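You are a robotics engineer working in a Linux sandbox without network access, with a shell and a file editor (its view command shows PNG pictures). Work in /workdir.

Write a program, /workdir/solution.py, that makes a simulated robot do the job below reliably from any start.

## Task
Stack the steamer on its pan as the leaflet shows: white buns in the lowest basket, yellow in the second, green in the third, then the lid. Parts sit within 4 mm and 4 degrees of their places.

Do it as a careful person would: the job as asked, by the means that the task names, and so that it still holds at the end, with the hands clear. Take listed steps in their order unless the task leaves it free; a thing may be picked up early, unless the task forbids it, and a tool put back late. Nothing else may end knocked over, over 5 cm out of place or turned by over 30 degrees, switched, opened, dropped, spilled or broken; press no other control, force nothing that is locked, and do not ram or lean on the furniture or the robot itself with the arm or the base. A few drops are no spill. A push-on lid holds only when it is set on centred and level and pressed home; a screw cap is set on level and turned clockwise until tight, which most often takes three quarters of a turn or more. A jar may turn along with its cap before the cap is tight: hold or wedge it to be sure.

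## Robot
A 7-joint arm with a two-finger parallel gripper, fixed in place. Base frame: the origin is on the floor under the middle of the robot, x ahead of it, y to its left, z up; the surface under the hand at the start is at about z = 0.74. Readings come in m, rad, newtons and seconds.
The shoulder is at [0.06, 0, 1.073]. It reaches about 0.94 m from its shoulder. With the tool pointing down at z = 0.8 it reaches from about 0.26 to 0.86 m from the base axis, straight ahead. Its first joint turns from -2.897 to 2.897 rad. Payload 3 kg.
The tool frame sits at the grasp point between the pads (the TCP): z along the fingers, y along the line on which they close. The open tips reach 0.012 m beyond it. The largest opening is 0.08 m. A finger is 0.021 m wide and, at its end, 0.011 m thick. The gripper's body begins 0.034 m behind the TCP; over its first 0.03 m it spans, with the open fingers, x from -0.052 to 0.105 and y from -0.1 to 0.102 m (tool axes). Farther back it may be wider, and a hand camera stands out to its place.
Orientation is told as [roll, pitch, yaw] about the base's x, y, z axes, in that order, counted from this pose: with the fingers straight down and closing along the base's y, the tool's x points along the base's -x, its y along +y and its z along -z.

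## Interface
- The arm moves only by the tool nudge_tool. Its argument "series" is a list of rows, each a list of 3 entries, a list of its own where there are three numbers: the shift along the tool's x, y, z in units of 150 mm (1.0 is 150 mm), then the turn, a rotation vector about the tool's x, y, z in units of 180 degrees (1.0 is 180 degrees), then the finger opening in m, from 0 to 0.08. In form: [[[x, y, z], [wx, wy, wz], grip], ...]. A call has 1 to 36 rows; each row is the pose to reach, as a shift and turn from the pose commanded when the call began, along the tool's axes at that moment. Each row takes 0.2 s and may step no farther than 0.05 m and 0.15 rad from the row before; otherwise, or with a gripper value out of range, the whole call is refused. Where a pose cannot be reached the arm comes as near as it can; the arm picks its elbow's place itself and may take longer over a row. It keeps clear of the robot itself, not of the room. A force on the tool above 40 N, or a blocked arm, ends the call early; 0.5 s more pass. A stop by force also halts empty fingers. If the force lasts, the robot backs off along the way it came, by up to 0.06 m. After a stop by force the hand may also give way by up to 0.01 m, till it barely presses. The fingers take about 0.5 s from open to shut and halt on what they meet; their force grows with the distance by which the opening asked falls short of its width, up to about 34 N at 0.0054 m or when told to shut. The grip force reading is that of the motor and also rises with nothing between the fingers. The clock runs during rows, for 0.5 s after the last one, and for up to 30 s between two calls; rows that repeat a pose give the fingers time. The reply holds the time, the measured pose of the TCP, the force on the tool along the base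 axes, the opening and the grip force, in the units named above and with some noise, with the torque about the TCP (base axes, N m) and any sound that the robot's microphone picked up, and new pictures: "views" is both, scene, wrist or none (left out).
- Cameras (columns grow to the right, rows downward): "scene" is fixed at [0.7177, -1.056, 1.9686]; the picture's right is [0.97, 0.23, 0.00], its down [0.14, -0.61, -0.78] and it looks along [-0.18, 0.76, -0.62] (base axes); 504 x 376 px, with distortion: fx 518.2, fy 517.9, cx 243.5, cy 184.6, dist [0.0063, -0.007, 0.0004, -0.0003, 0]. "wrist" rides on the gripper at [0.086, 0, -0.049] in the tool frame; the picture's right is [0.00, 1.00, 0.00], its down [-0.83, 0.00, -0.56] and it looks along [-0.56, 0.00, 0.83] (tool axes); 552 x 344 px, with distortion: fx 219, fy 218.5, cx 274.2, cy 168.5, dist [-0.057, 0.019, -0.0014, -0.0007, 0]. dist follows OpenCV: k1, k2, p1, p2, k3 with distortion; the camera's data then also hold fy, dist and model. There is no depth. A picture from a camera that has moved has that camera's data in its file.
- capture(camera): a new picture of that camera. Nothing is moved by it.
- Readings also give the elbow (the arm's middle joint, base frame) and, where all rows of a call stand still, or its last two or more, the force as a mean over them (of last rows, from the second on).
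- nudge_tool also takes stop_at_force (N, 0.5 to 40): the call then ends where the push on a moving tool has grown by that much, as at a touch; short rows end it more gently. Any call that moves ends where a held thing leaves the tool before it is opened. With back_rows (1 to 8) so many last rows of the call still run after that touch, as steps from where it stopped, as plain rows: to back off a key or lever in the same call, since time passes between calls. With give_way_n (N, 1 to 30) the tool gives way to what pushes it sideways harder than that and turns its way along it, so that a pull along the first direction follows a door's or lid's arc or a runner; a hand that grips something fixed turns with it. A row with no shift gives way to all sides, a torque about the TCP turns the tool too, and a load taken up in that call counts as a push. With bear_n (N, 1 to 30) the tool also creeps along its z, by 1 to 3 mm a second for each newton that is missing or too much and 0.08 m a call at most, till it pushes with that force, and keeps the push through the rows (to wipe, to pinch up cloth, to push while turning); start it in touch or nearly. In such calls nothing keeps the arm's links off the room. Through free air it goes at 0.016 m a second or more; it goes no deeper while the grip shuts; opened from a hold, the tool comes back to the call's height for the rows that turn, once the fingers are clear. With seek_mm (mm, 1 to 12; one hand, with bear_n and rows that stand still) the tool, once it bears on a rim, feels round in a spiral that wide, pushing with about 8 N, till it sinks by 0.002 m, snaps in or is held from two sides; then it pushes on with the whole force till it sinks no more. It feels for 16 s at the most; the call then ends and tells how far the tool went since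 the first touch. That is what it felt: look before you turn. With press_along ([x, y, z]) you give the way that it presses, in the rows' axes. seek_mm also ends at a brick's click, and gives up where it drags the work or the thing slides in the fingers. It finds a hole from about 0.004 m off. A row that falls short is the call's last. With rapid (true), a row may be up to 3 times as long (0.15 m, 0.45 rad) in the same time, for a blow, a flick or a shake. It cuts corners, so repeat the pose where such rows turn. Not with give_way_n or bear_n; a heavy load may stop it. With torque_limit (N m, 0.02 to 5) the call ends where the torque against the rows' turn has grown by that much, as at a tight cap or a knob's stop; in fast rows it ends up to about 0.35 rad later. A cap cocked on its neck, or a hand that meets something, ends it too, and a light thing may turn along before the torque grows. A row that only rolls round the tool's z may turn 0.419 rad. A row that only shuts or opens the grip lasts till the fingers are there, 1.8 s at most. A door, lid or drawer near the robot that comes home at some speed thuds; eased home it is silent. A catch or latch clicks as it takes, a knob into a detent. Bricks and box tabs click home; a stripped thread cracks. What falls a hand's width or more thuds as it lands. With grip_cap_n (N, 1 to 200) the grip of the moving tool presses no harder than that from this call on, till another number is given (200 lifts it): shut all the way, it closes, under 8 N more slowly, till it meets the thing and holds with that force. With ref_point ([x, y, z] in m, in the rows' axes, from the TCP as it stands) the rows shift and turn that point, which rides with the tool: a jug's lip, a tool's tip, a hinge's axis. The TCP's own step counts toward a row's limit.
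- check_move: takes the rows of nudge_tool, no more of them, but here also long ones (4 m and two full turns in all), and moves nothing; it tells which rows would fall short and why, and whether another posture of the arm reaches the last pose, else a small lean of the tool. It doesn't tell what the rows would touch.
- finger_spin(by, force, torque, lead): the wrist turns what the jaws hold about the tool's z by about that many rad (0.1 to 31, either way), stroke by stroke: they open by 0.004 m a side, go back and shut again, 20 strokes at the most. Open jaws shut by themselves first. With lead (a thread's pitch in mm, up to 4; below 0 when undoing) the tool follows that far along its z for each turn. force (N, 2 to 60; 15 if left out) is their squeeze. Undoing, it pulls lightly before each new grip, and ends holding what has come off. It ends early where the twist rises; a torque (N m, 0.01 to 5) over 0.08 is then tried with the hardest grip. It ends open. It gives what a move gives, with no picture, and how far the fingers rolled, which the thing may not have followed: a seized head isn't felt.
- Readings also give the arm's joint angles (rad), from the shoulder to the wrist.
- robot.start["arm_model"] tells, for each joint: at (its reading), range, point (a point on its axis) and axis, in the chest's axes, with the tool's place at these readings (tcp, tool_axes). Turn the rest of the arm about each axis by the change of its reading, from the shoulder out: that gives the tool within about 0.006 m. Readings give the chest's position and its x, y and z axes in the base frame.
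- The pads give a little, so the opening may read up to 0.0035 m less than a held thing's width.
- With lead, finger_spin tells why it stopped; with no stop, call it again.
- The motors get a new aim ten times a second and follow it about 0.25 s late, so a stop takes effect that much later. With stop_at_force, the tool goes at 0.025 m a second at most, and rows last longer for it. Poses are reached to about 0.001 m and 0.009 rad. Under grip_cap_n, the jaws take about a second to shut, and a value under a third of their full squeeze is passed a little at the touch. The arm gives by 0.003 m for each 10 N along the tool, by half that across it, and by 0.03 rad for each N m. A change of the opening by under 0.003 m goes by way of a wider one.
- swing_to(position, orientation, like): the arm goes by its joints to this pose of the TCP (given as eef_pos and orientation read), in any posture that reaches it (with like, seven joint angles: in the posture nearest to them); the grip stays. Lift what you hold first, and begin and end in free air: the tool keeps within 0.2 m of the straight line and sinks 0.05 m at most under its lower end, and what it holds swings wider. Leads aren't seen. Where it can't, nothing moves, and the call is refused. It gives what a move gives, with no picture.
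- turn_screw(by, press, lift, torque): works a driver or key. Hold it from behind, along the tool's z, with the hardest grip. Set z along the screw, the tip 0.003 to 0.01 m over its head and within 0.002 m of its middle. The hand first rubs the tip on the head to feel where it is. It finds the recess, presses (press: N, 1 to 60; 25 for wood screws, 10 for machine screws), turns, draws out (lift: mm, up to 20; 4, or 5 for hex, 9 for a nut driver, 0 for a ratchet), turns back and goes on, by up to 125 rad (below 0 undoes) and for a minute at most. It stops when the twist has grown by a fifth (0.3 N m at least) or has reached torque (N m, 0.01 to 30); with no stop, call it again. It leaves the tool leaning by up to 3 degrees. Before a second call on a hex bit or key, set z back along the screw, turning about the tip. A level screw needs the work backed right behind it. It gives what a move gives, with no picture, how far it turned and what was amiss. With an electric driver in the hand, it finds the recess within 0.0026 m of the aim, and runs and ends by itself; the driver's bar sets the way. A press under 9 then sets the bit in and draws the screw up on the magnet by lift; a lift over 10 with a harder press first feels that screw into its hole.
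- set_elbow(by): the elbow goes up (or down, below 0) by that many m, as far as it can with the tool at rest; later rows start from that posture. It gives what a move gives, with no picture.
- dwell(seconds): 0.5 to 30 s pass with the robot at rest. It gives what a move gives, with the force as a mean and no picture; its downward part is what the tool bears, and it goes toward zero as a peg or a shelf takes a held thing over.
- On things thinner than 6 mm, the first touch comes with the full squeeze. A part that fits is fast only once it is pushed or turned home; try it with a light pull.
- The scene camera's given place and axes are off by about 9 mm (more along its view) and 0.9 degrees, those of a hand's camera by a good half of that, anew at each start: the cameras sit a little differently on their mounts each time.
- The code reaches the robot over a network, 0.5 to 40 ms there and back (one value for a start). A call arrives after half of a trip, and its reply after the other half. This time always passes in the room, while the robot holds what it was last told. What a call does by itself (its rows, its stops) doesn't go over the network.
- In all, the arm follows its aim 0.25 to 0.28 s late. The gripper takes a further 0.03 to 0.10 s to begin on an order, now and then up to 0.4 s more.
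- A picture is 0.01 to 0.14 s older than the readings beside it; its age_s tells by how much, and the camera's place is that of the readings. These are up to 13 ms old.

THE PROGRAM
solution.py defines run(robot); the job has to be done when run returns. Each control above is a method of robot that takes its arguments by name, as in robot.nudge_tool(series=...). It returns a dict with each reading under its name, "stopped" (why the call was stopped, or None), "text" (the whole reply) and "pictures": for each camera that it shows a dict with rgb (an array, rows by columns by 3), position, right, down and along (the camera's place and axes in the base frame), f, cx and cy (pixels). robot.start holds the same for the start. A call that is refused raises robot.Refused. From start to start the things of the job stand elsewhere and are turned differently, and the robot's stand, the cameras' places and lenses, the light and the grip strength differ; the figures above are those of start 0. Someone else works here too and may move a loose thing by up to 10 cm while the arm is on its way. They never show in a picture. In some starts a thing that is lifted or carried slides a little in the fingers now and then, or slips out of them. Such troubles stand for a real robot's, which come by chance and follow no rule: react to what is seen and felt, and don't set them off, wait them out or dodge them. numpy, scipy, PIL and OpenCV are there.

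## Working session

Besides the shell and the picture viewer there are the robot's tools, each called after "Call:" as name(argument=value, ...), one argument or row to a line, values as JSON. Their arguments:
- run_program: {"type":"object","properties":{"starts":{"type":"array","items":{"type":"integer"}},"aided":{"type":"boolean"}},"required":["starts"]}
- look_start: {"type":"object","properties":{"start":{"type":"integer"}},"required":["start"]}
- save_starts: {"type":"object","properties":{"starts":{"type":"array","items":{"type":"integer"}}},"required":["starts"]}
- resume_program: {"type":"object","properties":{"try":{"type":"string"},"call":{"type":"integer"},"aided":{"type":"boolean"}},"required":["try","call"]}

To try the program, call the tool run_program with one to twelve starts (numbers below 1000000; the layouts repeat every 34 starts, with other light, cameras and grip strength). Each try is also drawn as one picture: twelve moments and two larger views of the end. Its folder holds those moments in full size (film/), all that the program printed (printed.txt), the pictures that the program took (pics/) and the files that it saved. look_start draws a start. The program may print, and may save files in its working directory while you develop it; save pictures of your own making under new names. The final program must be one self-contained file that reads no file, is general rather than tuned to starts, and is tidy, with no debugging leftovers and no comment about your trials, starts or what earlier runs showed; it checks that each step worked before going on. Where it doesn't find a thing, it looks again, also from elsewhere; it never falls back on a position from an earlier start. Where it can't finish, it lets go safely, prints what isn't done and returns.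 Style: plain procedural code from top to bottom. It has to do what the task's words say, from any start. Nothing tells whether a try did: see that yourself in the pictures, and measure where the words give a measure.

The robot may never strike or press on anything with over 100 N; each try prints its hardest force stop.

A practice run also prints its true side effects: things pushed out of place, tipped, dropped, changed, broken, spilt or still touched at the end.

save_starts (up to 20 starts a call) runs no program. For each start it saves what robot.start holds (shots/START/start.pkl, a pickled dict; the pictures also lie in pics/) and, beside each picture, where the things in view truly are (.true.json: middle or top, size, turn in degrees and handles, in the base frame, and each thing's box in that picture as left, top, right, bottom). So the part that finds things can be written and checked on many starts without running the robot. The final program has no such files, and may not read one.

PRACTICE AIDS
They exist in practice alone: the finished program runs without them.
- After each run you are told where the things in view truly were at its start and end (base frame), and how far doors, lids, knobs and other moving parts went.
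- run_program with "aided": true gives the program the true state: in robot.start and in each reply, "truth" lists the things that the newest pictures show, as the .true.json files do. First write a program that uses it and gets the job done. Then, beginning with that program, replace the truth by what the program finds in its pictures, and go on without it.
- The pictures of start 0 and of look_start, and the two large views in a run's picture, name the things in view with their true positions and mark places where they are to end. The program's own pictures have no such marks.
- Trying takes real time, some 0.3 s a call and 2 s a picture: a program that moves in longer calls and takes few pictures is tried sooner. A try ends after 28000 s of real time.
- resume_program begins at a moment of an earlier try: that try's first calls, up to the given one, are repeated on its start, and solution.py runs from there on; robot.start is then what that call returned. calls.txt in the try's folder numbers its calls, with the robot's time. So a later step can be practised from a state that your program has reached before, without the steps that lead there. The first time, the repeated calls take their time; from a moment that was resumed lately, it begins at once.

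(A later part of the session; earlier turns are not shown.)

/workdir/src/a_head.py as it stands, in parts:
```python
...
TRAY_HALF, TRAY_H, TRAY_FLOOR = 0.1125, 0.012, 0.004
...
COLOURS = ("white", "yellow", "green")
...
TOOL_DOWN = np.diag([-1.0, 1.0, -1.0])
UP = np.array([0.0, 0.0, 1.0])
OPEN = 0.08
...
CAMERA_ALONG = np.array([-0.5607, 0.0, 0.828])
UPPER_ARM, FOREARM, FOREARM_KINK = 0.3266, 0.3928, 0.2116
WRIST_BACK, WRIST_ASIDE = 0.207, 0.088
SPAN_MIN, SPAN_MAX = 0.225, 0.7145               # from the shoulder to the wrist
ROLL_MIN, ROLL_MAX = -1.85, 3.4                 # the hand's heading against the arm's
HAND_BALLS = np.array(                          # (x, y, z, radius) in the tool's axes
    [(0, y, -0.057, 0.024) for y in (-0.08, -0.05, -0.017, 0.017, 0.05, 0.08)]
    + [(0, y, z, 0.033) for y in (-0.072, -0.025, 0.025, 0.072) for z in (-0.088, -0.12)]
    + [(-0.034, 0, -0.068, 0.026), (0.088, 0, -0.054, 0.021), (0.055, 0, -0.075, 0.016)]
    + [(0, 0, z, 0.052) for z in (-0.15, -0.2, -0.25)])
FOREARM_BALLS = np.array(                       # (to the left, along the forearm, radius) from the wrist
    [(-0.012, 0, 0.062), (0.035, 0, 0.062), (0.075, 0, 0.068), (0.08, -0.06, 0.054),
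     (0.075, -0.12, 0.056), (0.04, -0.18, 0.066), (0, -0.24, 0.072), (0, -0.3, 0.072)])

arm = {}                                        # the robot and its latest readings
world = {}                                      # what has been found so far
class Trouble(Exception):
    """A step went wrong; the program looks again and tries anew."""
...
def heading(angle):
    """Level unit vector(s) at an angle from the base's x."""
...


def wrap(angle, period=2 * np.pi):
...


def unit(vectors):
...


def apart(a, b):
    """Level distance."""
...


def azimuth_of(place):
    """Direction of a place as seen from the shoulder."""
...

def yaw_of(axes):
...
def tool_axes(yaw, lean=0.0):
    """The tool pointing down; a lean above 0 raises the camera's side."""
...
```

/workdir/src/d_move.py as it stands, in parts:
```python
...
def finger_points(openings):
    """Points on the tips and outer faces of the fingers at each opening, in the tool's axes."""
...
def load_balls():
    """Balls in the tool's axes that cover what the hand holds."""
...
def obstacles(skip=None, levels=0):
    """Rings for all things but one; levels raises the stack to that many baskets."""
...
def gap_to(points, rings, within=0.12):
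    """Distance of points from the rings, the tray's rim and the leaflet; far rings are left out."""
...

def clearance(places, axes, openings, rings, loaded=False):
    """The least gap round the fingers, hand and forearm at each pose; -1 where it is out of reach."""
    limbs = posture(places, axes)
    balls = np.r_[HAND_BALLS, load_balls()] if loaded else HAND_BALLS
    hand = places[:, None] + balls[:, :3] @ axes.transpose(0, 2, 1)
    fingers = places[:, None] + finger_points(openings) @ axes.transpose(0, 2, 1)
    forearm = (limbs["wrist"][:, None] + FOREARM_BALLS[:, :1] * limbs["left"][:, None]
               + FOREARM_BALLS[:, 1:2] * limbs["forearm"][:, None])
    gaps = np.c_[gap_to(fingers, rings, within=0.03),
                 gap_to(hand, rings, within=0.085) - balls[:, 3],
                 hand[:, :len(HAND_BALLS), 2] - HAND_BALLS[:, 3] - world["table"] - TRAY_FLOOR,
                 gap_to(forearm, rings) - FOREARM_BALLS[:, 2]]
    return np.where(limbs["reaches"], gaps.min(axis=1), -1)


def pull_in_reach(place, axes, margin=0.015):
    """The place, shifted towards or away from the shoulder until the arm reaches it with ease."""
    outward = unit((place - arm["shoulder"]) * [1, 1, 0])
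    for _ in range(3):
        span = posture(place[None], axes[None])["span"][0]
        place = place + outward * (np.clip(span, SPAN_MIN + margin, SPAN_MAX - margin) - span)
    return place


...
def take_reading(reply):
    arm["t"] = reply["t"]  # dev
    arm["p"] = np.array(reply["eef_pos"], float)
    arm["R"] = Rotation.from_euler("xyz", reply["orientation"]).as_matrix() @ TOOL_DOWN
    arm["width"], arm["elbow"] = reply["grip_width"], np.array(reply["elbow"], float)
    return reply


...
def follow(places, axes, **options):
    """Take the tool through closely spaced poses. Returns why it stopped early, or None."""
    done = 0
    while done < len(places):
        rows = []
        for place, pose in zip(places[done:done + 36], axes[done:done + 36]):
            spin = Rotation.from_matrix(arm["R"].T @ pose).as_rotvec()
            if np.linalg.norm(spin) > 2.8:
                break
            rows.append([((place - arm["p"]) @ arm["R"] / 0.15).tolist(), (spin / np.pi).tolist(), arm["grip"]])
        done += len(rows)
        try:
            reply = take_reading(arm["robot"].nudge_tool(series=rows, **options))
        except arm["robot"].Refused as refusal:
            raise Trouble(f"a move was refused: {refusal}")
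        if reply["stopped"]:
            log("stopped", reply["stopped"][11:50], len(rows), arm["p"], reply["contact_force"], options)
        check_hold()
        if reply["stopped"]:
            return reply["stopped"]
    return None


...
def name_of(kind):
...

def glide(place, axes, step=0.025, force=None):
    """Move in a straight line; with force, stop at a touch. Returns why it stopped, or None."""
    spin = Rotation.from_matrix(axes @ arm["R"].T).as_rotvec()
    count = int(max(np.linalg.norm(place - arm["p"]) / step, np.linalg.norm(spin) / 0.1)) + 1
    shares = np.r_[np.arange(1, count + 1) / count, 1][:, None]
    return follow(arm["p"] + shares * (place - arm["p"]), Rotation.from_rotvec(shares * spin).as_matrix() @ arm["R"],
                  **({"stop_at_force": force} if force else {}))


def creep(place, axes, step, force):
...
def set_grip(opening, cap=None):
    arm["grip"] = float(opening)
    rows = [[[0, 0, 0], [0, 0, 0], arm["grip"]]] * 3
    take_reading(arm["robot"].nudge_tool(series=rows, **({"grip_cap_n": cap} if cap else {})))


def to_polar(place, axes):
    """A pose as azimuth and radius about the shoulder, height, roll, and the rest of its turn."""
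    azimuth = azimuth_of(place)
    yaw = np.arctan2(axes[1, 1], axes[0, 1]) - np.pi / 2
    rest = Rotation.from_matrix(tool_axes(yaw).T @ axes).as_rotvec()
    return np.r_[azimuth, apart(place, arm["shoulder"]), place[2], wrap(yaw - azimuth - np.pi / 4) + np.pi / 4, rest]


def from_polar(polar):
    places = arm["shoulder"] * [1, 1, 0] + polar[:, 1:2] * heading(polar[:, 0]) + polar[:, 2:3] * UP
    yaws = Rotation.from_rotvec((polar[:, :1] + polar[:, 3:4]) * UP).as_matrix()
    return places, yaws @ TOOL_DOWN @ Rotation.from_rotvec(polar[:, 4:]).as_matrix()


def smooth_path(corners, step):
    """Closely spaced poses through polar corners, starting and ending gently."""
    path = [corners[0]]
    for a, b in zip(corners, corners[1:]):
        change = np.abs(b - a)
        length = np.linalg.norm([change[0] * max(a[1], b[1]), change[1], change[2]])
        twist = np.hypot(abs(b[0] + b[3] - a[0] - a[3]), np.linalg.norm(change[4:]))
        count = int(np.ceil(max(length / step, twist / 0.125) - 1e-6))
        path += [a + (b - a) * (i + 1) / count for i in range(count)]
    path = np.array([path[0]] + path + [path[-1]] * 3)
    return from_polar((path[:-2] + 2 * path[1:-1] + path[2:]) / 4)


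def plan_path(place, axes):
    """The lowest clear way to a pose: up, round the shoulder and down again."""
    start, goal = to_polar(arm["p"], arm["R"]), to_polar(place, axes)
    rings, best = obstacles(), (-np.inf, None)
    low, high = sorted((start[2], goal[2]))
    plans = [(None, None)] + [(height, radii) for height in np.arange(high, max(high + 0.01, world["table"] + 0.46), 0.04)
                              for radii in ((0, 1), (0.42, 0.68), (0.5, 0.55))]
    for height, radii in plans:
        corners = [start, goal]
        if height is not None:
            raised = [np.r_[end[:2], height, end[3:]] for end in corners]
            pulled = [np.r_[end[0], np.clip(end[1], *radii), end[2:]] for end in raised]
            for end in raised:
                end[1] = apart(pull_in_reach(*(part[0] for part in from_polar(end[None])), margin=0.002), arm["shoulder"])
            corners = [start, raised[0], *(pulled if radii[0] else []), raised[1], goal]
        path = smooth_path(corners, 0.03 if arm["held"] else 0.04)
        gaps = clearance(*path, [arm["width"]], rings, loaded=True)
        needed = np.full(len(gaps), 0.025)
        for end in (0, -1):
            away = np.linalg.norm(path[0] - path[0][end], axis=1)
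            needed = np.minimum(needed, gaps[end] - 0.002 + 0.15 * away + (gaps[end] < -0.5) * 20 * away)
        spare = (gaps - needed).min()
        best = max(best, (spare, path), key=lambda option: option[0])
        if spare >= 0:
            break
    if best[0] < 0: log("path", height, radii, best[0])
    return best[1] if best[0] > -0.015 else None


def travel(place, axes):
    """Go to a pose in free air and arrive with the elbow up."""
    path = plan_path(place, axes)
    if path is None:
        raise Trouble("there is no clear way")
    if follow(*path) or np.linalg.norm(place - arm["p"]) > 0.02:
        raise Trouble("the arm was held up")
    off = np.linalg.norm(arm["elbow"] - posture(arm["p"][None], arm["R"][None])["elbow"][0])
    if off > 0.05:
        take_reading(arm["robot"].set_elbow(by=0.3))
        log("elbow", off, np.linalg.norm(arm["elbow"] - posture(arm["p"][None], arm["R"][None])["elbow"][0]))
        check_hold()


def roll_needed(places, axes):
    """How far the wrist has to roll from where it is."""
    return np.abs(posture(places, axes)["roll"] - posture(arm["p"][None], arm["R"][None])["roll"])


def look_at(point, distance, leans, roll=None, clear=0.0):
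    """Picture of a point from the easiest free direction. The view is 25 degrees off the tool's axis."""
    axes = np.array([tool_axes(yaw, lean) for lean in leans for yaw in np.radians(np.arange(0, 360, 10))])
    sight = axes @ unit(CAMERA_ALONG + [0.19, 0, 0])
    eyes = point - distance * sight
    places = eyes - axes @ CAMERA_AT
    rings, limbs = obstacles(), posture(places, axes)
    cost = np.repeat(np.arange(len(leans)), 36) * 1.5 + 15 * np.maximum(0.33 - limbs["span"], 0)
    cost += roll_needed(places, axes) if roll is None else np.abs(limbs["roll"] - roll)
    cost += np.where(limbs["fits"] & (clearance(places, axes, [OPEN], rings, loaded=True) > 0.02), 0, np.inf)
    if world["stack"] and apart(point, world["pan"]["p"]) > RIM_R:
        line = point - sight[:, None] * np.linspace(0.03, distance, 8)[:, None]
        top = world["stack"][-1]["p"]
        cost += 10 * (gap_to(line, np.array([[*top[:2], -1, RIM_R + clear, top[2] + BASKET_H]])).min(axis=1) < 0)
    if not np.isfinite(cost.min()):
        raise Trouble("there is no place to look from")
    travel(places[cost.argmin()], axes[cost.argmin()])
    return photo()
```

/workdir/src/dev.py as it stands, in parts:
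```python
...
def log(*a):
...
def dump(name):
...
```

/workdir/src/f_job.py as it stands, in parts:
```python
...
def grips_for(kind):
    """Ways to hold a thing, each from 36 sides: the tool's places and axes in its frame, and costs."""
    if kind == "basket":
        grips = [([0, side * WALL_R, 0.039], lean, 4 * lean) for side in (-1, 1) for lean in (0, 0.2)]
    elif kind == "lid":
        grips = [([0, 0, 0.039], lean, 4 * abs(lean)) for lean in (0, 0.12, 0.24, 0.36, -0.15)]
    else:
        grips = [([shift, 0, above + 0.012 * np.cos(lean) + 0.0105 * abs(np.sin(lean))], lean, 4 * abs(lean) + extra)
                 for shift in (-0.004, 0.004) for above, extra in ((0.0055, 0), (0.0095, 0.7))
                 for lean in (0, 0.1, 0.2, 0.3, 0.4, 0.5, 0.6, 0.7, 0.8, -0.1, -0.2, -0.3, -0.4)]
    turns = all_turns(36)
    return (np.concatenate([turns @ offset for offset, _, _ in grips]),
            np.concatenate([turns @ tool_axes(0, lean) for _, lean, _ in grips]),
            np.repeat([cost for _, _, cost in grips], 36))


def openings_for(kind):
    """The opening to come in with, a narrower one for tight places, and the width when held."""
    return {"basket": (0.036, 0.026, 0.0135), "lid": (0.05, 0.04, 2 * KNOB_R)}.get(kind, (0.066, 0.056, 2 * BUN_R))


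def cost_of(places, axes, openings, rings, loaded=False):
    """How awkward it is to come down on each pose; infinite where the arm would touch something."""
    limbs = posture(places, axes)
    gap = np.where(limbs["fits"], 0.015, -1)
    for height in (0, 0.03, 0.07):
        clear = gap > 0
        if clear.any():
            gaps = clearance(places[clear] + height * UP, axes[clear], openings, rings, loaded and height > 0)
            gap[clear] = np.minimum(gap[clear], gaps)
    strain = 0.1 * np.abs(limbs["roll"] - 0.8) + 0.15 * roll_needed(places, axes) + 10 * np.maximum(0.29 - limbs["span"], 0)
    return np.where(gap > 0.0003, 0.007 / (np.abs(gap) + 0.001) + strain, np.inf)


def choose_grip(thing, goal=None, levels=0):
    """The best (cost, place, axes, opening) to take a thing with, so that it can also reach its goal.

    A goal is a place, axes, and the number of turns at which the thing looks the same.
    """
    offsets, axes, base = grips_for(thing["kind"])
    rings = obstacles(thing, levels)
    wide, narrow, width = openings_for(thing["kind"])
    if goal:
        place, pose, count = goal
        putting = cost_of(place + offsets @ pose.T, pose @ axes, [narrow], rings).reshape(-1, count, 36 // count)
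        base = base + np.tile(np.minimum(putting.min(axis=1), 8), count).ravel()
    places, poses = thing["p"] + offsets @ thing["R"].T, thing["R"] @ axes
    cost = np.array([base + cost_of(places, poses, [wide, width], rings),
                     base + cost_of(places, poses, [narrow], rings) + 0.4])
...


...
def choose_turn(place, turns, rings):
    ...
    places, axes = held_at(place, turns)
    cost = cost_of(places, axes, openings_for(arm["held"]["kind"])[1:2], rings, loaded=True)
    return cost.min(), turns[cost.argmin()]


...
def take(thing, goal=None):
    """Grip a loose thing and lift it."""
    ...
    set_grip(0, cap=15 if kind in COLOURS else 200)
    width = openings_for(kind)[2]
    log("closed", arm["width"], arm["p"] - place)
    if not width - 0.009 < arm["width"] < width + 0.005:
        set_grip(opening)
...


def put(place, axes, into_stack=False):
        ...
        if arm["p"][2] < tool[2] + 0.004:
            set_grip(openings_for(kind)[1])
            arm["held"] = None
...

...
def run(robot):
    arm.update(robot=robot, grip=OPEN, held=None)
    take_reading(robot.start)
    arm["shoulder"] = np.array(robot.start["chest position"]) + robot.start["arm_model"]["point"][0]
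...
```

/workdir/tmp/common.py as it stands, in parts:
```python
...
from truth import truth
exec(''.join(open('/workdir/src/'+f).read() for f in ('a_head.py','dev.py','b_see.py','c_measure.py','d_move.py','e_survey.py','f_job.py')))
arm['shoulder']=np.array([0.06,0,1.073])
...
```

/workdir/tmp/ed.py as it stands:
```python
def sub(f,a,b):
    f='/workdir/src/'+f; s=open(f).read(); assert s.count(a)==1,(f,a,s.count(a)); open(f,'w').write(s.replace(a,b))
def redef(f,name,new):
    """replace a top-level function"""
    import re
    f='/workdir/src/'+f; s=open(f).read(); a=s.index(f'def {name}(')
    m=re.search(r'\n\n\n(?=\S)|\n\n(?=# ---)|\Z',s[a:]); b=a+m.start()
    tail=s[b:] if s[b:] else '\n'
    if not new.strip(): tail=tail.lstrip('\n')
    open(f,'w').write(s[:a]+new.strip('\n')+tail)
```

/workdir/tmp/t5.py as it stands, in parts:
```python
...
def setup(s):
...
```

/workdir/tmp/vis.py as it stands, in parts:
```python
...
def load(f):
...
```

```bash
cd /workdir && cp -r src tmp/src_014 && cat > tmp/e1.py <<'EOF'
exec(open('/workdir/tmp/ed.py').read())
sub('a_head.py','''UPPER_ARM, FOREARM, FOREARM_KINK = 0.3266, 0.3928, 0.2116
WRIST_BACK, WRIST_ASIDE = 0.207, 0.088
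SPAN_MIN, SPAN_MAX = 0.225, 0.7145               # from the shoulder to the wrist
ROLL_MIN, ROLL_MAX = -1.85, 3.4                 # the hand's heading against the arm's
''','''UPPER_ARM, FOREARM, ELBOW_KINK = 0.316, 0.384, 0.0825
WRIST_BACK, WRIST_ASIDE = 0.207, 0.088
SPAN_MIN, SPAN_MAX = 0.235, 0.7145              # from the shoulder to the wrist
JOINTS_MIN = np.array([-2.7, -1.6, -2.7, 0.2, -1.6, 0.2, -3.4])
JOINTS_MAX = np.array([2.7, 1.6, 2.7, 3.0, 1.6, 3.0, 1.85])
''')
sub('a_head.py','''FOREARM_BALLS = np.array(                       # (to the left, along the forearm, radius) from the wrist
    [(-0.012, 0, 0.062), (0.035, 0, 0.062), (0.075, 0, 0.068), (0.08, -0.06, 0.054),
     (0.075, -0.12, 0.056), (0.04, -0.18, 0.066), (0, -0.24, 0.072), (0, -0.3, 0.072)])
''','''FOREARM_BALLS = np.array(                       # from the wrist: y along its hinge, z along the forearm
    [(0, -0.012, 0, 0.066), (0, 0.035, 0, 0.066), (0, 0.075, 0, 0.072), (0, 0.08, -0.06, 0.06),
     (0, 0.075, -0.12, 0.06), (0, 0.04, -0.18, 0.07), (0, 0, -0.24, 0.075), (0, 0, -0.3, 0.075)])
''')
redef('d_move.py','posture','''
def angle_about(axis, start, end):
    return np.arctan2((np.cross(start, end) * axis).sum(-1), (start * end).sum(-1))


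def posture(places, axes):
    """Joint angles with the elbow up, and the span from shoulder to wrist, for arrays of tool poses."""
    upper, lower = np.hypot(UPPER_ARM, ELBOW_KINK), np.hypot(FOREARM, ELBOW_KINK)
    fingers = axes[..., 2]
    flange = places - WRIST_BACK * fingers - arm["shoulder"]
    guide = unit(flange * [1, 1, 0])
    for _ in range(6):
        aside = unit((guide * fingers).sum(-1, keepdims=True) * fingers - guide)
        wrist = flange + WRIST_ASIDE * aside
        span, outward = np.linalg.norm(wrist, axis=-1), unit(wrist * [1, 1, 0])
        at_wrist = np.arccos(np.clip((span ** 2 + lower ** 2 - upper ** 2) / (2 * span * lower), -1, 1))
        slope = np.arcsin(wrist[:, 2] / span) - at_wrist - np.arctan(ELBOW_KINK / FOREARM)
        guide = unit(outward * np.maximum(np.cos(slope), 0.25)[:, None] + UP * np.sin(slope)[:, None])
    forearm = outward * np.cos(slope)[:, None] + UP * np.sin(slope)[:, None]
    at_shoulder = np.arccos(np.clip((span ** 2 + upper ** 2 - lower ** 2) / (2 * span * upper), -1, 1))
    forward = np.arccos(wrist[:, 2] / span) - at_shoulder - np.arctan(ELBOW_KINK / UPPER_ARM)
    hinge = np.cross(fingers, aside)
    joints = np.c_[np.arctan2(wrist[:, 1], wrist[:, 0]), forward, np.zeros(len(places)), np.pi / 2 - slope - forward,
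                   angle_about(forearm, np.cross(UP, outward), hinge), angle_about(hinge, forearm, fingers),
                   wrap(angle_about(fingers, aside, axes[..., 0]) + np.pi / 4) - np.pi / 4]
    return joints, span


def reachable(joints, span):
    return (span > SPAN_MIN) & (span < SPAN_MAX) & ((joints > JOINTS_MIN) & (joints < JOINTS_MAX)).all(axis=1)


def limbs_at(joints):
    """The tool's places and axes, and the middles of the forearm's balls, at these joint angles."""
    upper = Rotation.from_euler("ZYZ", joints[:, :3]).as_matrix()
    bent = upper @ Rotation.from_euler("Y", joints[:, 3:4]).as_matrix()
    wrist = arm["shoulder"] + upper @ [ELBOW_KINK, 0, UPPER_ARM] + bent @ [-ELBOW_KINK, 0, FOREARM]
    forearm = bent @ Rotation.from_euler("Z", joints[:, 4:5]).as_matrix()
    hand = forearm @ Rotation.from_euler("Y", joints[:, 5:6]).as_matrix()
    return (wrist + hand @ [-WRIST_ASIDE, 0, WRIST_BACK], hand @ Rotation.from_euler("Z", joints[:, 6:]).as_matrix(),
            wrist[:, None] + FOREARM_BALLS[:, :3] @ forearm.transpose(0, 2, 1))
''')
redef('d_move.py','clearance','''
def clearance(places, axes, joints, openings, rings, loaded=False):
    """The least gap round the fingers, hand and forearm at each pose."""
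    balls = np.r_[HAND_BALLS, load_balls()] if loaded else HAND_BALLS
    hand = places[:, None] + balls[:, :3] @ axes.transpose(0, 2, 1)
    fingers = places[:, None] + finger_points(openings) @ axes.transpose(0, 2, 1)
    return np.c_[gap_to(fingers, rings, within=0.03),
                 gap_to(hand, rings, within=0.085) - balls[:, 3],
                 hand[:, :len(HAND_BALLS), 2] - HAND_BALLS[:, 3] - world["table"] - TRAY_FLOOR,
                 gap_to(limbs_at(joints)[2], rings) - FOREARM_BALLS[:, 3]].min(axis=1)
''')
sub('d_move.py','''span = posture(place[None], axes[None])["span"][0]''','''span = posture(place[None], axes[None])[1][0]''')
sub('d_move.py','''    arm["width"], arm["elbow"] = reply["grip_width"], np.array(reply["elbow"], float)
    return reply
''','''    arm["width"], arm["joints"] = reply["grip_width"], np.array(reply["joint angles"], float)


def command(control, **arguments):
    """Carry out a move and check that nothing fell. Returns why it stopped early, or None."""
    try:
        reply = control(**arguments)
    except arm["robot"].Refused as refusal:
        raise Trouble(f"a move was refused: {refusal}")
    take_reading(reply)
    held, stopped = arm["held"], reply["stopped"]
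    if stopped: log("stopped", stopped[:90], arm["p"], reply["contact_force"], arguments.get("stop_at_force"))
    if held and (arm["width"] < 0.5 * held["width"] or "left the tool" in (stopped or "")):
        arm["held"] = None
        raise Trouble(f"the {name_of(held['kind'])} slipped out")
    return stopped
''')
redef('d_move.py','follow','')
redef('d_move.py','check_hold','')
redef('d_move.py','glide','''
def glide(place, axes, step=0.025, force=None):
    """Move a short way in a straight line; with force, stop at a touch. Returns why it stopped, or None."""
    shift, spin = (place - arm["p"]) @ arm["R"], Rotation.from_matrix(arm["R"].T @ axes).as_rotvec()
    count = min(int(max(np.linalg.norm(shift) / step, np.linalg.norm(spin) / 0.1)) + 1, 35)
    rows = [[(share * shift / 0.15).tolist(), (share * spin / np.pi).tolist(), arm["grip"]]
            for share in np.r_[np.arange(1, count + 1) / count, 1]]
    return command(arm["robot"].nudge_tool, series=rows, **({"stop_at_force": force} if force else {}))
''')
sub('d_move.py','''    take_reading(arm["robot"].nudge_tool(series=rows, **({"grip_cap_n": cap} if cap else {})))''','''    command(arm["robot"].nudge_tool, series=rows, **({"grip_cap_n": cap} if cap else {}))''')
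for n in ('to_polar','from_polar','smooth_path'): redef('d_move.py',n,'')
redef('d_move.py','plan_path','''
def raised(place, axes, height, radii):
    """The place lifted to a height, its distance from the shoulder kept within the radii and within reach."""
    radius = np.clip(apart(place, arm["shoulder"]), *radii)
    return pull_in_reach(arm["shoulder"] * [1, 1, 0] + radius * heading(azimuth_of(place)) + height * UP, axes, 0.002)


def spare_room(corners):
    """By how much a way through these postures is wider than it has to be; near its ends less will do."""
    joints = np.concatenate([np.linspace(a, b, int(np.abs(b - a).max() / 0.04) + 2) for a, b in zip(corners, corners[1:])])
    places, axes, _ = limbs_at(joints)
    gaps = clearance(places, axes, joints, [arm["width"]], obstacles(), loaded=True)
    needed = np.full(len(gaps), 0.025)
    for end in (0, -1):
        needed = np.minimum(needed, gaps[end] - 0.002 + 0.15 * np.linalg.norm(places - places[end], axis=1))
    return (gaps - needed).min()


def plan_path(place, axes):
    """The lowest clear way to a pose, as postures to swing through: up, across and down again."""
    goal = posture(place[None], axes[None])[0][0]
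    lowest = max(arm["p"][2], place[2])
    best = (spare_room([arm["joints"], goal]), [goal])
    for height in np.arange(lowest, max(lowest + 0.01, world["table"] + 0.46), 0.04):
        for radii in ((0, 1), (0.42, 0.68), (0.5, 0.55)):
            if best[0] >= 0:
                return best[1]
            poses = [(raised(p, R, height, limits), R) for p, R, limits in
                     ((arm["p"], arm["R"], (0, 1)), (arm["p"], arm["R"], radii), (place, axes, radii), (place, axes, (0, 1)))]
            corners = [*posture(*map(np.array, zip(*poses)))[0], goal]
            best = max(best, (spare_room([arm["joints"]] + corners), corners), key=lambda option: option[0])
    log("path", best[0])
    if best[0] < -0.015:
        raise Trouble("there is no clear way")
    return best[1]


def swing(place, axes, joints):
    orientation = Rotation.from_matrix(axes @ TOOL_DOWN).as_euler("xyz")
    if command(arm["robot"].swing_to, position=place.tolist(), orientation=orientation.tolist(), like=joints.tolist()):
        raise Trouble("the arm was held up")
''')
redef('d_move.py','travel','''
def travel(place, axes):
    """Go to a pose in free air and arrive with the elbow up."""
    corners = plan_path(place, axes)
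    stops, last = [], arm["joints"]
    for corner in corners:
        if np.abs(corner - last).max() > 0.03:
            stops += list(np.linspace(last, corner, int(abs(corner[0] - last[0])) + 2)[1:])
            last = corner
    for joints in stops[:-1]:
        places, poses, _ = limbs_at(joints[None])
        swing(places[0], poses[0], joints)
    swing(place, axes, corners[-1])
''')
redef('d_move.py','roll_needed','''
def roll_needed(joints):
    """How far the wrist has to roll from where it is."""
    return np.abs(joints[:, 6] - arm["joints"][6])
''')
sub('d_move.py','''    rings, limbs = obstacles(), posture(places, axes)
    cost = np.repeat(np.arange(len(leans)), 36) * 1.5 + 15 * np.maximum(0.33 - limbs["span"], 0)
    cost += roll_needed(places, axes) if roll is None else np.abs(limbs["roll"] - roll)
    cost += np.where(limbs["fits"] & (clearance(places, axes, [OPEN], rings, loaded=True) > 0.02), 0, np.inf)
''','''    joints, span = posture(places, axes)
    clear = clearance(places, axes, joints, [OPEN], obstacles(), loaded=True) > 0.02
    cost = np.repeat(np.arange(len(leans)), 36) * 1.5 + 15 * np.maximum(0.3 - span, 0)
    cost += roll_needed(joints) if roll is None else np.abs(joints[:, 6] + roll)
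    cost += np.where(reachable(joints, span) & clear, 0, np.inf)
''')
redef('f_job.py','cost_of','''
def cost_of(places, axes, openings, rings, loaded=False):
    """How awkward it is to come down on each pose; infinite where the arm would touch something."""
    joints, span = posture(places, axes)
    strain = 0.1 * np.abs(joints[:, 6] + 0.8) + 0.15 * roll_needed(joints) + 10 * np.maximum(0.29 - span, 0)
    gap = np.full(len(places), 0.015)
    for height in (0, 0.03, 0.07):
        joints, span = posture(places + height * UP, axes)
        gap[~reachable(joints, span)] = -1
        free = gap > 0
        if free.any():
            gaps = clearance(places[free] + height * UP, axes[free], joints[free], openings, rings, loaded and height > 0)
            gap[free] = np.minimum(gap[free], gaps)
    return np.where(gap > 0.0003, 0.007 / (np.abs(gap) + 0.001) + strain, np.inf)
''')
EOF
python3 tmp/e1.py && cat >> src/dev.py <<'EOF'
import copy, sys
class Recorder:
    def __init__(self, robot):
        self.robot, self.start, self.Refused, self.n, self.file = robot, robot.start, robot.Refused, 0, open("record.pkl", "ab")
    def __getattr__(self, name):
        def call(**k):
            reply = getattr(self.robot, name)(**k); self.n += 1; arm["n"] = self.n
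            frame, names = sys._getframe(1), []
            while frame and frame.f_code.co_name != "run": names.append(frame.f_code.co_name); frame = frame.f_back
            row = {"n": self.n, "name": name, "by": names, "reply": {a: b for a, b in reply.items() if a not in ("pictures", "text")}}
            if name == "capture": row.update(arm={a: b for a, b in arm.items() if a != "robot"}, world=world)
            else: row["args"] = k
            pickle.dump(row, self.file); self.file.flush()
            return reply
        return call
EOF
sed -i 's/    print(f"\[{arm.get(.t., 0):.0f}\]", /    print(f"[{arm.get(\x27t\x27, 0):.0f}] #{arm.get(\x27n\x27, 0)}", /' src/dev.py && grep -n "print(f" src/dev.py
python3 - <<'EOF'
exec(open('/workdir/tmp/ed.py').read())
sub('f_job.py','''    arm.update(robot=robot, grip=OPEN, held=None)
''','''    robot = Recorder(robot)  # dev
    arm.update(robot=robot, grip=OPEN, held=None)
''')
EOF
cat tmp/t7.py; cat tmp/truth.py; python3 -c "
import json;print(json.load(open('/workdir/shots/4/pics/000_wrist.true.json')))" | cut -c1-900
```

```text
7:    print(f"[{arm.get('t', 0):.0f}] #{arm.get('n', 0)}", *[round(float(x), 4) if isinstance(x, (float, np.floating)) else x for x in a], file=_file, flush=True)
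__name__='x'; exec(open('tmp/t5.py').read())
log=lambda *a:None
rng=np.random.default_rng(0)
for s in map(int,sys.argv[1:]):
    setup(s); pan=world['pan']; az=azimuth_of(pan['p']); t0=time.time()
    if not world['leaflet']: world['leaflet']={'p':pan['p']+0.345*pan['R'][:,0],'R':pan['R']}
    arm.update(p=pan['p']+.3*UP,R=tool_axes(az),held=None,width=.08); out=[]
    def hold(t,off,ax):
        arm['held']={'kind':t['kind'],'p':-off@ax,'R':ax.T,'width':.02}; world['loose']=without(world['loose'],t)
    for level,c in enumerate(COLOURS+('lid',)):
        if level:
          for b in [t for t in world['loose'] if t['kind'] in COLOURS]:
            a,n=choose_grip(b,levels=COLOURS.index(b['kind'])+1)[0],choose_grip(b)[0]
            if a>n+1.5: out.append(f'SH{b["kind"][0]}{a:.1f}/{n:.1f}')
        seat=next_seat(); k='basket' if level<3 else 'lid'
        b=min(loose(k),key=lambda t:apart(t['p'],pan['p'])); turns=all_turns(2,pan['R']@turn_z(np.pi/2)) if level<3 else all_turns(4,pan['R'])
        cost,off,ax,op=choose_grip(b,(seat,turns[0],len(turns))); hold(b,off,ax); pc,R=choose_turn(seat,turns,obstacles()); arm['held']=None
        out.append(f'| {k[0].upper()}{cost:.1f}/{pc:.1f}'+(f'L{np.degrees(tilt_of(-ax)):.0f}' if tilt_of(-ax)>.01 else ''))
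        if level==3: break
        world['stack'].append({'kind':'basket','p':seat,'R':R})
        for goal in bun_places():
            if not [t for t in world['loose'] if t['kind']==c]: continue
            b=min(loose(c),key=lambda t:apart(t['p'],pan['p']))
            cost,off,ax,op=choose_grip(b,(goal,np.eye(3),36)); hold(b,off,ax); pc,R=choose_turn(goal,all_turns(72),obstacles()); arm['held']=None
            out.append(f'{cost:.1f}/{pc:.1f}'+(f'L{np.degrees(tilt_of(-ax)):.0f}' if tilt_of(-ax)>.01 else '')+('n' if op<.06 else '')+('h' if off[2]-.012*np.cos(tilt_of(-ax))-.0105*np.sin(tilt_of(-ax))>.007 else ''))
            world['laid'].append({'kind':c,'p':goal,'R':R})
    print(s,*out,f'{time.time()-t0:.0f}s',flush=True)
import json,numpy as np
def truth(s):
    s%=34
    t=json.load(open(f'/workdir/shots/{s}/pics/000_scene.true.json'))['things']
    for x in json.load(open(f'/workdir/shots/{s}/pics/000_wrist.true.json'))['things']:
        if not any(y['centre']==x['centre'] for y in t): t.append(x)
    return t
if __name__=='__main__':
  for s in range(34):
    t=truth(s); P=lambda k:[np.array(x['centre'][:2]) for x in t if k(x['name'])]
    pan=P(lambda n:'pan' in n)[0]; buns=P(lambda n:n.endswith('bun')); bs=P(lambda n:'basket' in n); lid=P(lambda n:'lid' in n)[0]
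    r=lambda p:round(np.hypot(p[0]-0.06,p[1]),2).item()
    g=P(lambda n:n=='green bun')
    print(s,'pan',r(pan),'lid',r(lid),'bask',[r(b) for b in bs],'buns',sorted(r(b) for b in buns)[:1],sorted(r(b) for b in buns)[-3:],'bun-pan',round(min(np.linalg.norm(b-pan) for b in buns),3),round(min(np.linalg.norm(b-pan) for b in g),3),'bb',round(min(np.linalg.norm(a-b) for a in buns for b in buns if a is not b),3),'bask-pan',round(min(np.linalg.norm(b-pan) for b in bs),3))
{'time_s': 0.0, 'things': [{'name': 'steamer pan', 'centre': [0.29, 0.383, 0.775], 'size': [0.163, 0.219, 0.07], 'yaw': -2.0, 'tilt': 0, 'foot_top_z': [0.74, 0.81], 'box': [147, -12, 331, 107]}, {'name': 'steamer basket', 'centre': [0.06, 0.396, 0.766], 'size': [0.163, 0.163, 0.052], 'yaw': 10.0, 'tilt': 0, 'foot_top_z': [0.74, 0.792]}, {'name': 'white bun', 'centre': [0.44, 0.41, 0.76], 'size': [0.049, 0.049, 0.032], 'yaw': 0.0, 'tilt': 0, 'foot_top_z': [0.744, 0.776], 'box': [252, 121, 281, 150]}, {'name': 'white bun', 'centre': [0.51, 0.48, 0.76], 'size': [0.049, 0.049, 0.032], 'yaw': 50.0, 'tilt': 0, 'foot_top_z': [0.744, 0.776], 'box': [291, 157, 317, 182]}, {'name': 'white bun', 'centre': [0.585, 0.563, 0.76], 'size': [0.049, 0.049, 0.032], 'yaw': 151.0, 'tilt': 0, 'foot_top_z': [0.744, 0.776], 'box': [330, 188, 354, 210]}, {'name': 'steamer basket', 'centre': [-0.171, 0.54, 0.766]
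```

```bash
cd /workdir && cat > tmp/e2.py <<'EOF'
exec(open('/workdir/tmp/ed.py').read())
sub('f_job.py','''for shift in (-0.004, 0.004) for above, extra in ((0.0055, 0), (0.0095, 0.7))''','''for shift in (-0.002, 0.002) for above, extra in ((0.0045, 0), (0.008, 1.0))''')
redef('f_job.py','openings_for','''
def openings_for(kind):
    """The opening to come in with, a narrower one for tight places, one to let go, and the width when held."""
    return {"basket": (0.036, 0.026, 0.026, 0.0135), "lid": (0.05, 0.04, 0.04, 0.0285)}.get(kind, (0.066, 0.056, 0.0535, 0.047))
''')
sub('f_job.py','wide, narrow, width = openings_for(thing["kind"])','wide, narrow, release, width = openings_for(thing["kind"])')
sub('f_job.py','pose @ axes, [narrow], rings).reshape','pose @ axes, [release], rings).reshape')
sub('f_job.py','openings_for(arm["held"]["kind"])[1:2]','openings_for(arm["held"]["kind"])[2:3]')
sub('f_job.py','width = openings_for(kind)[2]','width = openings_for(kind)[3]')
sub('f_job.py','if not width - 0.009 < arm["width"] < width + 0.005:','if abs(arm["width"] - width) > 0.005:')
sub('f_job.py','set_grip(openings_for(kind)[1])','set_grip(openings_for(kind)[2])')
sub('dev.py','''            pickle.dump(row''','''            if "truth" in reply: arm["truth"] = reply["truth"]
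            pickle.dump(row''')
EOF
python3 tmp/e2.py
sed -i 's/held=None,width=.08); out=\[\]/held=None,width=.08); arm["joints"]=posture(arm["p"][None],arm["R"][None])[0][0]; out=[]/; s/        seat=next_seat(); k=/        if not [t for t in world["loose"] if t["kind"]==("basket" if level<3 else "lid")]: break\n        seat=next_seat(); k=/' tmp/t7.py
python3 - <<'EOF'
__name__='x'
exec(open('tmp/t5.py').read())
rng=np.random.default_rng(0)
P=np.c_[rng.uniform(.3,.7,500),rng.uniform(-.4,.4,500),rng.uniform(.76,1.1,500)]; A=np.array([tool_axes(rng.uniform(-3,3),rng.uniform(-.4,.8)) for _ in P])
j,s=posture(P,A); ok=reachable(j,s); p,a,_=limbs_at(j); e=np.linalg.norm(p-P,axis=1)[ok]; print(ok.mean(),np.percentile(e,[50,90,99,100]),np.abs(a-A)[ok].max())
EOF
timeout 550 python3 tmp/t7.py 0 1 2 4 9 14 20 27 31
```

```text
0.762 [0.     0.0003 0.0025 0.0128] 0.05298751564023654
0 | B1.1/0.6 9.4/infL11 3.3/1.5L17 3.2/1.4L17 | B1.2/0.5 4.0/2.7L6 5.5/1.6L17n 3.7/1.4L17 | B1.2/0.7 3.5/2.3L6 3.4/1.6L17 3.2/1.7L11 | L1.3/0.5 12s
1 | B1.4/0.7 4.8/1.5L6h 3.5/1.4L17 4.3/1.4L23 | B1.1/0.5 4.7/1.5L6h 3.5/1.4L17 3.8/1.5L17 | B1.2/0.5 4.6/2.1L29 3.5/1.4L17 3.6/1.5L17 | L1.1/0.5 11s
2 | B1.3/0.6 3.2/2.0L6 2.9/1.6L11 3.1/2.1L6 | B1.1/0.5 2.9/2.0L6 2.9/1.6L11 3.5/1.7L11 | B1.1/0.5 5.6/2.8L11h 3.0/2.0L6 3.0/1.7L11 | L1.5/0.5L7 12s
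4 | B1.1/0.6 6.5/1.8L6nh 3.1/1.8L11 7.5/2.2L6nh SHg2.2/0.5 SHginf/4.2 | B1.1/0.5 4.1/2.2L6n 3.3/1.8L11 3.7/1.5L17 SHginf/5.3 | B1.0/0.5 7.0/4.3L29 3.1/1.8L11 inf/4.1 | L1.5/0.5 10s
9 | B1.5/0.7 4.8/1.5L6h 3.6/1.5L17 3.5/1.4L17 | B1.1/0.5 4.5/1.5L6h 3.5/1.5L17 3.8/1.5L17 | B1.1/0.5 5.0/1.5L6h 3.5/1.5L17 12.4/infL46 | L1.5/0.5L7 10s
14 | B1.1/0.5 2.7/1.7L6 2.8/1.9L6 3.7/1.4L17 SHg3.3/1.2 | B1.1/0.5 2.8/1.7L6 3.0/1.9L6 3.3/1.5L11 SHg3.3/1.8 11s
20 | B1.3/0.6 3.7/2.2L6 3.2/1.5L17 4.6/1.4L29 SHg2.6/0.9 | B1.1/0.5 3.5/2.2L6 3.4/1.5L17 3.4/1.5L17 | B1.0/0.5 7.8/5.2L29 3.2/1.5L17 3.9/1.5L17 | L1.5/0.5L7 11s
27 | B1.3/0.6 2.7/1.7L6 2.8/1.9L6 3.0/1.9L6 | B1.1/0.5 2.7/1.7L6 2.8/1.9L6 4.1/1.4L23 | B1.2/0.5 11.9/infL34 2.8/1.9L6 3.0/1.9L6 | L1.5/0.5L7 10s
31 | B1.3/0.6 4.0/1.9L23 3.5/1.4L17 4.3/1.4L23 SHyinf/4.1 SHg2.4/0.6 | B1.1/0.5 4.5/1.5L6h 3.9/1.4L17 inf/3.3 | B1.1/0.6 4.7/2.1L29 3.7/1.4L17 3.7/1.5L17 | L1.5/0.5L7 9s
```

```bash
cd /workdir && cat > tmp/e3.py <<'EOF'
exec(open('/workdir/tmp/ed.py').read())
redef('f_job.py','cost_of','''
def cost_of(places, axes, openings, rings):
    """How awkward it is to come down on each pose; infinite where the arm would touch something."""
    joints, span = posture(places, axes)
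    fits = reachable(joints, span) & reachable(*posture(places + 0.04 * UP, axes))
    gap = np.zeros(len(places))
    if fits.any():
        gap[fits] = np.clip(clearance(places[fits], axes[fits], joints[fits], openings, rings), 0, 0.015)
    strain = 0.1 * np.abs(joints[:, 6] + 0.8) + 0.15 * roll_needed(joints) + 10 * np.maximum(0.27 - span, 0)
    return np.where(gap > 0.0003, 0.007 / (gap + 0.001) + strain, np.inf)
''')
sub('f_job.py','[2:3], rings, loaded=True)','[2:3], rings)')
sub('a_head.py','SPAN_MIN, SPAN_MAX = 0.235','SPAN_MIN, SPAN_MAX = 0.226')
EOF
python3 tmp/e3.py; timeout 550 python3 tmp/t7.py $(seq 0 33) | cut -c1-220
```

```text
0 | B1.1/0.5 9.3/infL11 3.3/1.5L17 3.2/1.4L17 | B1.2/0.5 4.0/2.7L6 5.5/1.6L17n 3.7/1.4L17 | B1.2/0.7 3.5/2.3L6 3.4/1.6L17 3.2/1.7L11 | L1.3/0.5 7s
1 | B1.4/0.7 4.8/1.5L6h 3.5/1.4L17 4.3/1.4L23 | B1.1/0.5 4.0/1.9L23 3.5/1.4L17 3.8/1.5L17 | B1.2/0.5 4.6/1.7L29 3.5/1.4L17 3.6/1.5L17 | L1.1/0.5 6s
2 | B1.3/0.6 3.2/2.0L6 2.9/1.6L11 3.1/2.1L6 | B1.1/0.5 2.9/2.0L6 2.9/1.6L11 3.5/1.7L11 | B1.1/0.5 4.2/1.7L29 3.0/2.0L6 3.0/1.7L11 | L1.5/0.5L7 5s
3 | B1.2/0.5 4.7/1.5L6h 3.7/1.5L17 3.8/1.4L17 SHg2.6/1.0 | B1.2/0.5 4.3/2.1L11 3.8/1.5L17 3.4/1.4L17 SHg2.6/1.0 | B1.1/0.5 8.8/2.1L6h 3.6/1.5L17 3.8/1.4L17 | L1.5/0.5L7 8s
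4 | B1.1/0.6 6.5/1.8L6nh 3.1/1.8L11 7.5/2.2L6nh SHg2.2/0.5 SHginf/4.2 | B1.1/0.5 4.1/2.2L6n 3.3/1.8L11 3.7/1.5L17 SHginf/5.3 | B1.0/0.5 4.4/1.7L29 3.1/1.8L11 inf/4.1 | L1.5/0.5 6s
5 | B1.4/0.6 4.8/1.5L6h 3.5/1.5L17 5.9/1.4L17n SHg3.4/1.5 | B1.1/0.5 4.5/1.5L6h 3.5/1.5L17 3.7/1.4L17 | B1.1/0.5 11.4/infL23 3.5/1.5L17 3.5/1.4L17 | L1.5/0.5L7 7s
6 | B1.3/0.6 6.3/1.6L6nh 5.6/1.5L17n 3.0/1.6L11 | B1.2/0.5 3.0/1.9L6 3.0/1.7L11 4.0/1.4L23 | B1.1/0.6 9.9/infL17 3.8/2.4L6 4.3/1.4L29 | L1.5/0.5L7 6s
7 | B1.1/0.6 3.8/2.5L11 3.5/1.6L17 3.3/1.4L17 | B1.2/0.7 3.6/1.9L17 3.8/1.6L17 3.3/1.4L17 | B1.1/0.5 3.6/1.8L17 3.5/1.6L17 3.4/1.4L17 | L1.8/0.6L7 7s
8 | B1.3/0.6 3.0/1.7L6 2.8/1.9L6 2.8/1.9L6 | B1.1/0.5 2.8/1.7L6 2.8/1.9L6 3.2/1.5L11 | B1.2/0.5 2.7/1.7L6 2.8/1.9L6 2.8/1.9L6 | L1.5/0.5L7 6s
9 | B1.5/0.7 4.8/1.5L6h 3.6/1.5L17 3.5/1.4L17 | B1.1/0.5 4.5/1.5L6h 3.5/1.5L17 3.8/1.5L17 | B1.1/0.5 4.6/2.1L29 3.5/1.5L17 12.4/infL46 | L1.5/0.5L7 6s
10 | B1.1/0.5 8.3/4.6L23h 3.5/1.6L17 5.4/1.4L17n | B1.2/0.6 6.2/1.8L17n 3.5/1.6L17 3.3/1.4L17 | B1.1/0.6 3.6/1.8L17 3.6/1.6L17 3.3/1.4L17 | L1.6/0.6L7 8s
11 | B1.2/0.6 3.1/2.0L6 2.9/1.6L11 3.3/2.4L6 | B1.1/0.5 3.1/2.0L6 3.0/2.0L6 6.1/1.4L34h | B1.1/0.5 2.9/2.0L6 3.0/1.6L11 3.6/1.7L11 | L1.5/0.5L7 6s
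12 | B1.2/0.5 3.7/2.2L6 3.4/1.4L17 3.2/1.4L17 | B1.1/0.5 inf/3.7 3.5/1.4L17 3.2/1.5L17 | B1.1/0.5 3.6/2.2L6 6.0/1.3L17nh 3.6/1.5L17 | L1.5/0.5L7 8s
13 | B1.1/0.5 4.3/2.0L6 3.4/1.6L17 3.3/1.4L17 | B1.2/0.5 4.0/2.0L11 3.5/1.6L17 3.3/1.4L17 | B1.1/0.6 3.9/2.0L6 3.5/1.6L17 3.3/1.4L17 | L1.7/0.6L7 7s
14 | B1.1/0.5 2.7/1.7L6 2.8/1.9L6 3.7/1.4L17 SHg3.3/1.2 | B1.1/0.5 2.8/1.7L6 3.0/1.9L6 3.3/1.5L11 SHg3.3/1.8 8s
15 | B1.9/0.5L11 5.3/1.6L6h 3.3/1.4L17 3.3/1.4L17 | B1.1/0.5 4.0/2.0L6 3.3/1.4L17 3.8/1.5L17 | B1.1/0.5 4.0/2.0L6 5.6/1.2L17h 3.4/1.5L17 | L1.5/0.5L7 8s
16 | B1.2/0.7 6.4/2.7L11nh 6.1/1.4L17h 3.3/1.4L17 | B1.1/0.6 4.0/2.0L11 4.3/1.6L17 3.3/1.4L17 7s
17 | B1.1/0.5 3.3/2.2L6 5.9/1.4L17h 3.4/1.4L17 SHg3.1/0.8 | B1.1/0.5 3.3/2.2L6 3.1/1.8L11 3.1/1.8L11 SHg3.1/1.6 | B1.2/0.5 7.4/4.4L29 3.1/1.8L11 3.8/1.8L11 | L1.5/0.5L7 10s
18 | B1.3/0.6 3.8/2.2L6 3.2/1.4L17 3.7/1.5L17 | B1.1/0.5 3.6/2.2L6 3.2/1.4L17 6.1/1.5L34h | B1.0/0.5 3.5/2.2L6 3.2/1.4L17 3.5/1.5L17 | L1.2/0.5 6s
19 | B1.9/0.5L11 4.3/3.7 3.2/1.4L17 3.2/1.4L17 | B1.1/0.5 3.5/2.2L6 3.2/1.4L17 3.2/1.5L17 | B1.1/0.5 3.5/2.2L6 3.2/1.4L17 3.5/1.5L17 | L1.5/0.5L7 5s
20 | B1.3/0.6 3.7/2.2L6 3.2/1.5L17 4.6/1.4L29 SHg2.6/0.9 | B1.1/0.5 3.5/2.2L6 3.4/1.5L17 3.4/1.5L17 | B1.0/0.5 4.4/1.8L29 3.2/1.5L17 3.9/1.5L17 | L1.5/0.5L7 6s
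21 | B1.1/0.5 11.4/infL17 3.7/1.5L17 3.5/1.4L17 | B1.1/0.5 6.8/1.5L6nh 3.6/1.6L17 3.4/1.4L17 | B1.1/0.5 3.9/1.9L17 3.7/1.6L17 3.5/1.4L17 | L1.5/0.5L7 8s
22 | B1.0/0.5 4.2/1.9L11 3.6/1.6L17 3.7/1.4L17 | B1.2/0.6 3.9/2.1L17 3.6/1.6L17 3.5/1.4L17 | B1.1/0.5 3.9/1.9L17 3.6/1.6L17 3.8/1.4L17 | L1.5/0.5L7 6s
23 | B1.1/0.5 2.7/1.7L6 2.8/1.9L6 3.4/1.5L11 | B1.2/0.6 2.7/1.7L6 2.8/1.9L6 2.8/1.9L6 | B1.1/0.6 5.9/3.3L29 3.2/1.5L17 2.8/1.9L6 | L1.5/0.5L7 7s
24 | B1.1/0.5 5.1/2.9L23 3.1/2.2L6 2.9/1.5L11 | B1.3/0.7 3.3/1.9L11 3.1/2.2L6 2.9/1.5L11 | B1.2/0.7 3.0/2.1L6 3.2/1.9L11 2.9/1.5L11 | L1.7/0.6L7 6s
25 | B1.4/0.5 3.1/2.0L6 5.2/1.3L17h 4.7/1.6L11n | B1.1/0.5 2.9/2.0L6 3.3/1.6L11 3.0/1.7L11 | B1.2/0.5 2.9/2.0L6 3.0/1.6L11 3.4/1.7L11 | L1.1/0.5 7s
26 | B1.2/0.5 8.2/1.6L6nh 3.3/1.4L17 3.9/1.4L17 | B1.1/0.5 4.9/1.6L6h 3.9/1.4L17 3.8/1.7L11 | B1.0/0.5 3.9/2.0L6 3.5/1.6L11 3.4/1.5L17 | L1.5/0.5L7 7s
27 | B1.3/0.6 2.7/1.7L6 2.8/1.9L6 3.0/1.9L6 | B1.1/0.5 2.7/1.7L6 2.8/1.9L6 4.1/1.4L23 | B1.2/0.5 7.2/3.3L29 2.8/1.9L6 3.0/1.9L6 | L1.5/0.5L7 7s
28 | B1.1/0.5 4.0/2.1L11 3.6/1.6L17 3.3/1.4L17 | B1.2/0.6 4.0/2.1L11 3.5/1.6L17 3.3/1.4L17 | B1.1/0.5 4.5/2.5L6 3.5/1.6L17 3.5/1.4L17 | L1.6/0.5L7 5s
29 | B1.1/0.5 4.8/2.5L11h 3.6/1.6L17 3.4/1.4L17 | B1.2/0.7 4.2/1.9L11 3.6/1.6L17 3.4/1.4L17 | B1.3/0.7 3.9/1.8L17 3.6/1.6L17 3.4/1.4L17 | L1.5/0.5L7 6s
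30 | B1.1/0.5 4.4/2.2L6 3.5/1.5L17 3.8/1.4L17 | B1.2/0.5 3.8/2.2L6 5.6/1.5L17n 3.3/1.4L17 | B1.1/0.5 4.8/2.0L17 3.3/1.6L17 4.4/1.4L17 | L1.5/0.5L7 7s
31 | B1.3/0.6 4.0/1.9L23 3.5/1.4L17 4.3/1.4L23 SHyinf/4.1 SHg2.4/0.6 | B1.1/0.5 4.1/2.0L23 3.9/1.4L17 inf/3.3 | B1.1/0.6 4.7/1.7L29 3.7/1.4L17 3.7/1.5L17 | L1.5/0.5L7 5s
32 | B1.9/0.5L11 6.2/1.5L6nh 2.8/1.9L6 4.4/1.4L29 | B1.1/0.5 3.9/1.7L6 2.8/1.9L6 2.8/1.9L6 | B1.1/0.5 6.2/3.3L29 3.7/1.5L11 2.8/1.9L6 | L1.5/0.5L7 6s
33 | B1.1/0.5 6.5/1.8L6nh 3.8/1.9L11 3.1/2.2L6 | B1.2/0.6 3.7/2.2L11 3.3/1.9L11 4.2/1.7L11n | B1.1/0.6 3.8/1.9L17 3.3/2.0L11 3.7/1.4L17 | L1.5/0.5L7 6s
```

```bash
cd /workdir && cat > tmp/t8.py <<'EOF'
__name__='x'; exec(open('tmp/t5.py').read())
log=lambda *a:None
s=int(sys.argv[1]); setup(s); pan=world['pan']; az=azimuth_of(pan['p'])
arm.update(p=pan['p']+.3*UP,R=tool_axes(az),held=None,width=.08); arm["joints"]=posture(arm["p"][None],arm["R"][None])[0][0]
print('pan',pan['p'],'tray',world['tray'] and (world['tray']['p'],np.degrees(yaw_of(world['tray']['R']))))
for b in world['loose']:
    if b['kind'] in COLOURS:
        loc=(b['p']-world['tray']['p'])@world['tray']['R'] if world['tray'] else None
        print(b['kind'],b['p'],'r %.2f'%apart(b['p'],arm['shoulder']),'pan %.3f'%apart(b['p'],pan['p']),loc,[round(choose_grip(b,levels=l)[0],1).item() for l in range(4)])
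EOF
python3 tmp/t8.py 12; python3 tmp/t8.py 4
```

```text
pan [0.233 0.386 0.74 ] tray (array([0.465, 0.5  , 0.74 ]), np.float64(0.0))
white [0.407 0.321 0.74 ] r 0.47 pan 0.186 [-0.058 -0.179  0.   ] [0.5, 0.5, 1.4, 2.2]
white [0.415 0.512 0.744] r 0.62 pan 0.221 [-0.05   0.012  0.004] [0.6, 0.6, 0.9, 1.5]
white [0.356 0.66  0.74 ] r 0.72 pan 0.300 [-0.109  0.16   0.   ] [0.5, 0.5, 0.5, 0.5]
yellow [0.38  0.419 0.744] r 0.53 pan 0.151 [-0.085 -0.081  0.004] [inf, inf, inf, inf]
yellow [0.632 0.326 0.74 ] r 0.66 pan 0.403 [ 0.167 -0.174  0.   ] [0.5, 0.5, 0.5, 0.5]
yellow [0.418 0.583 0.744] r 0.68 pan 0.270 [-0.047  0.083  0.004] [0.8, 0.8, 0.8, 0.8]
green [0.493 0.299 0.74 ] r 0.53 pan 0.274 [ 0.028 -0.201  0.   ] [0.5, 0.5, 0.5, 0.6]
green [0.53  0.577 0.744] r 0.74 pan 0.353 [0.065 0.077 0.004] [3.9, 3.9, 3.9, 3.9]
green [0.478 0.67  0.74 ] r 0.79 pan 0.375 [0.013 0.17  0.   ] [0.5, 0.5, 0.5, 0.5]
pan [0.29  0.383 0.74 ] tray (array([0.51, 0.48, 0.74]), np.float64(0.0))
white [0.44  0.41  0.744] r 0.56 pan 0.152 [-0.07  -0.07   0.004] [4.0, 4.0, 4.0, 4.6]
white [0.51  0.48  0.744] r 0.66 pan 0.240 [0.    0.    0.004] [0.5, 0.5, 0.5, 1.2]
white [0.585 0.563 0.744] r 0.77 pan 0.346 [0.075 0.083 0.004] [5.2, 5.2, 5.2, 5.2]
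yellow [0.566 0.396 0.744] r 0.64 pan 0.276 [ 0.056 -0.084  0.004] [1.5, 1.5, 1.5, 1.5]
yellow [0.648 0.479 0.74 ] r 0.76 pan 0.371 [ 0.138 -0.001  0.   ] [0.7, 0.7, 0.7, 0.7]
yellow [0.545 0.665 0.74 ] r 0.82 pan 0.380 [0.035 0.185 0.   ] [1.4, 1.4, 1.4, 1.4]
green [0.466 0.308 0.74 ] r 0.51 pan 0.191 [-0.044 -0.172  0.   ] [0.5, 0.5, 1.4, 2.2]
green [0.625 0.679 0.74 ] r 0.88 pan 0.447 [0.115 0.199 0.   ] [4.2, 4.2, 5.3, inf]
green [0.492 0.554 0.744] r 0.70 pan 0.265 [-0.018  0.074  0.004] [0.6, 0.6, 0.6, 0.6]
```

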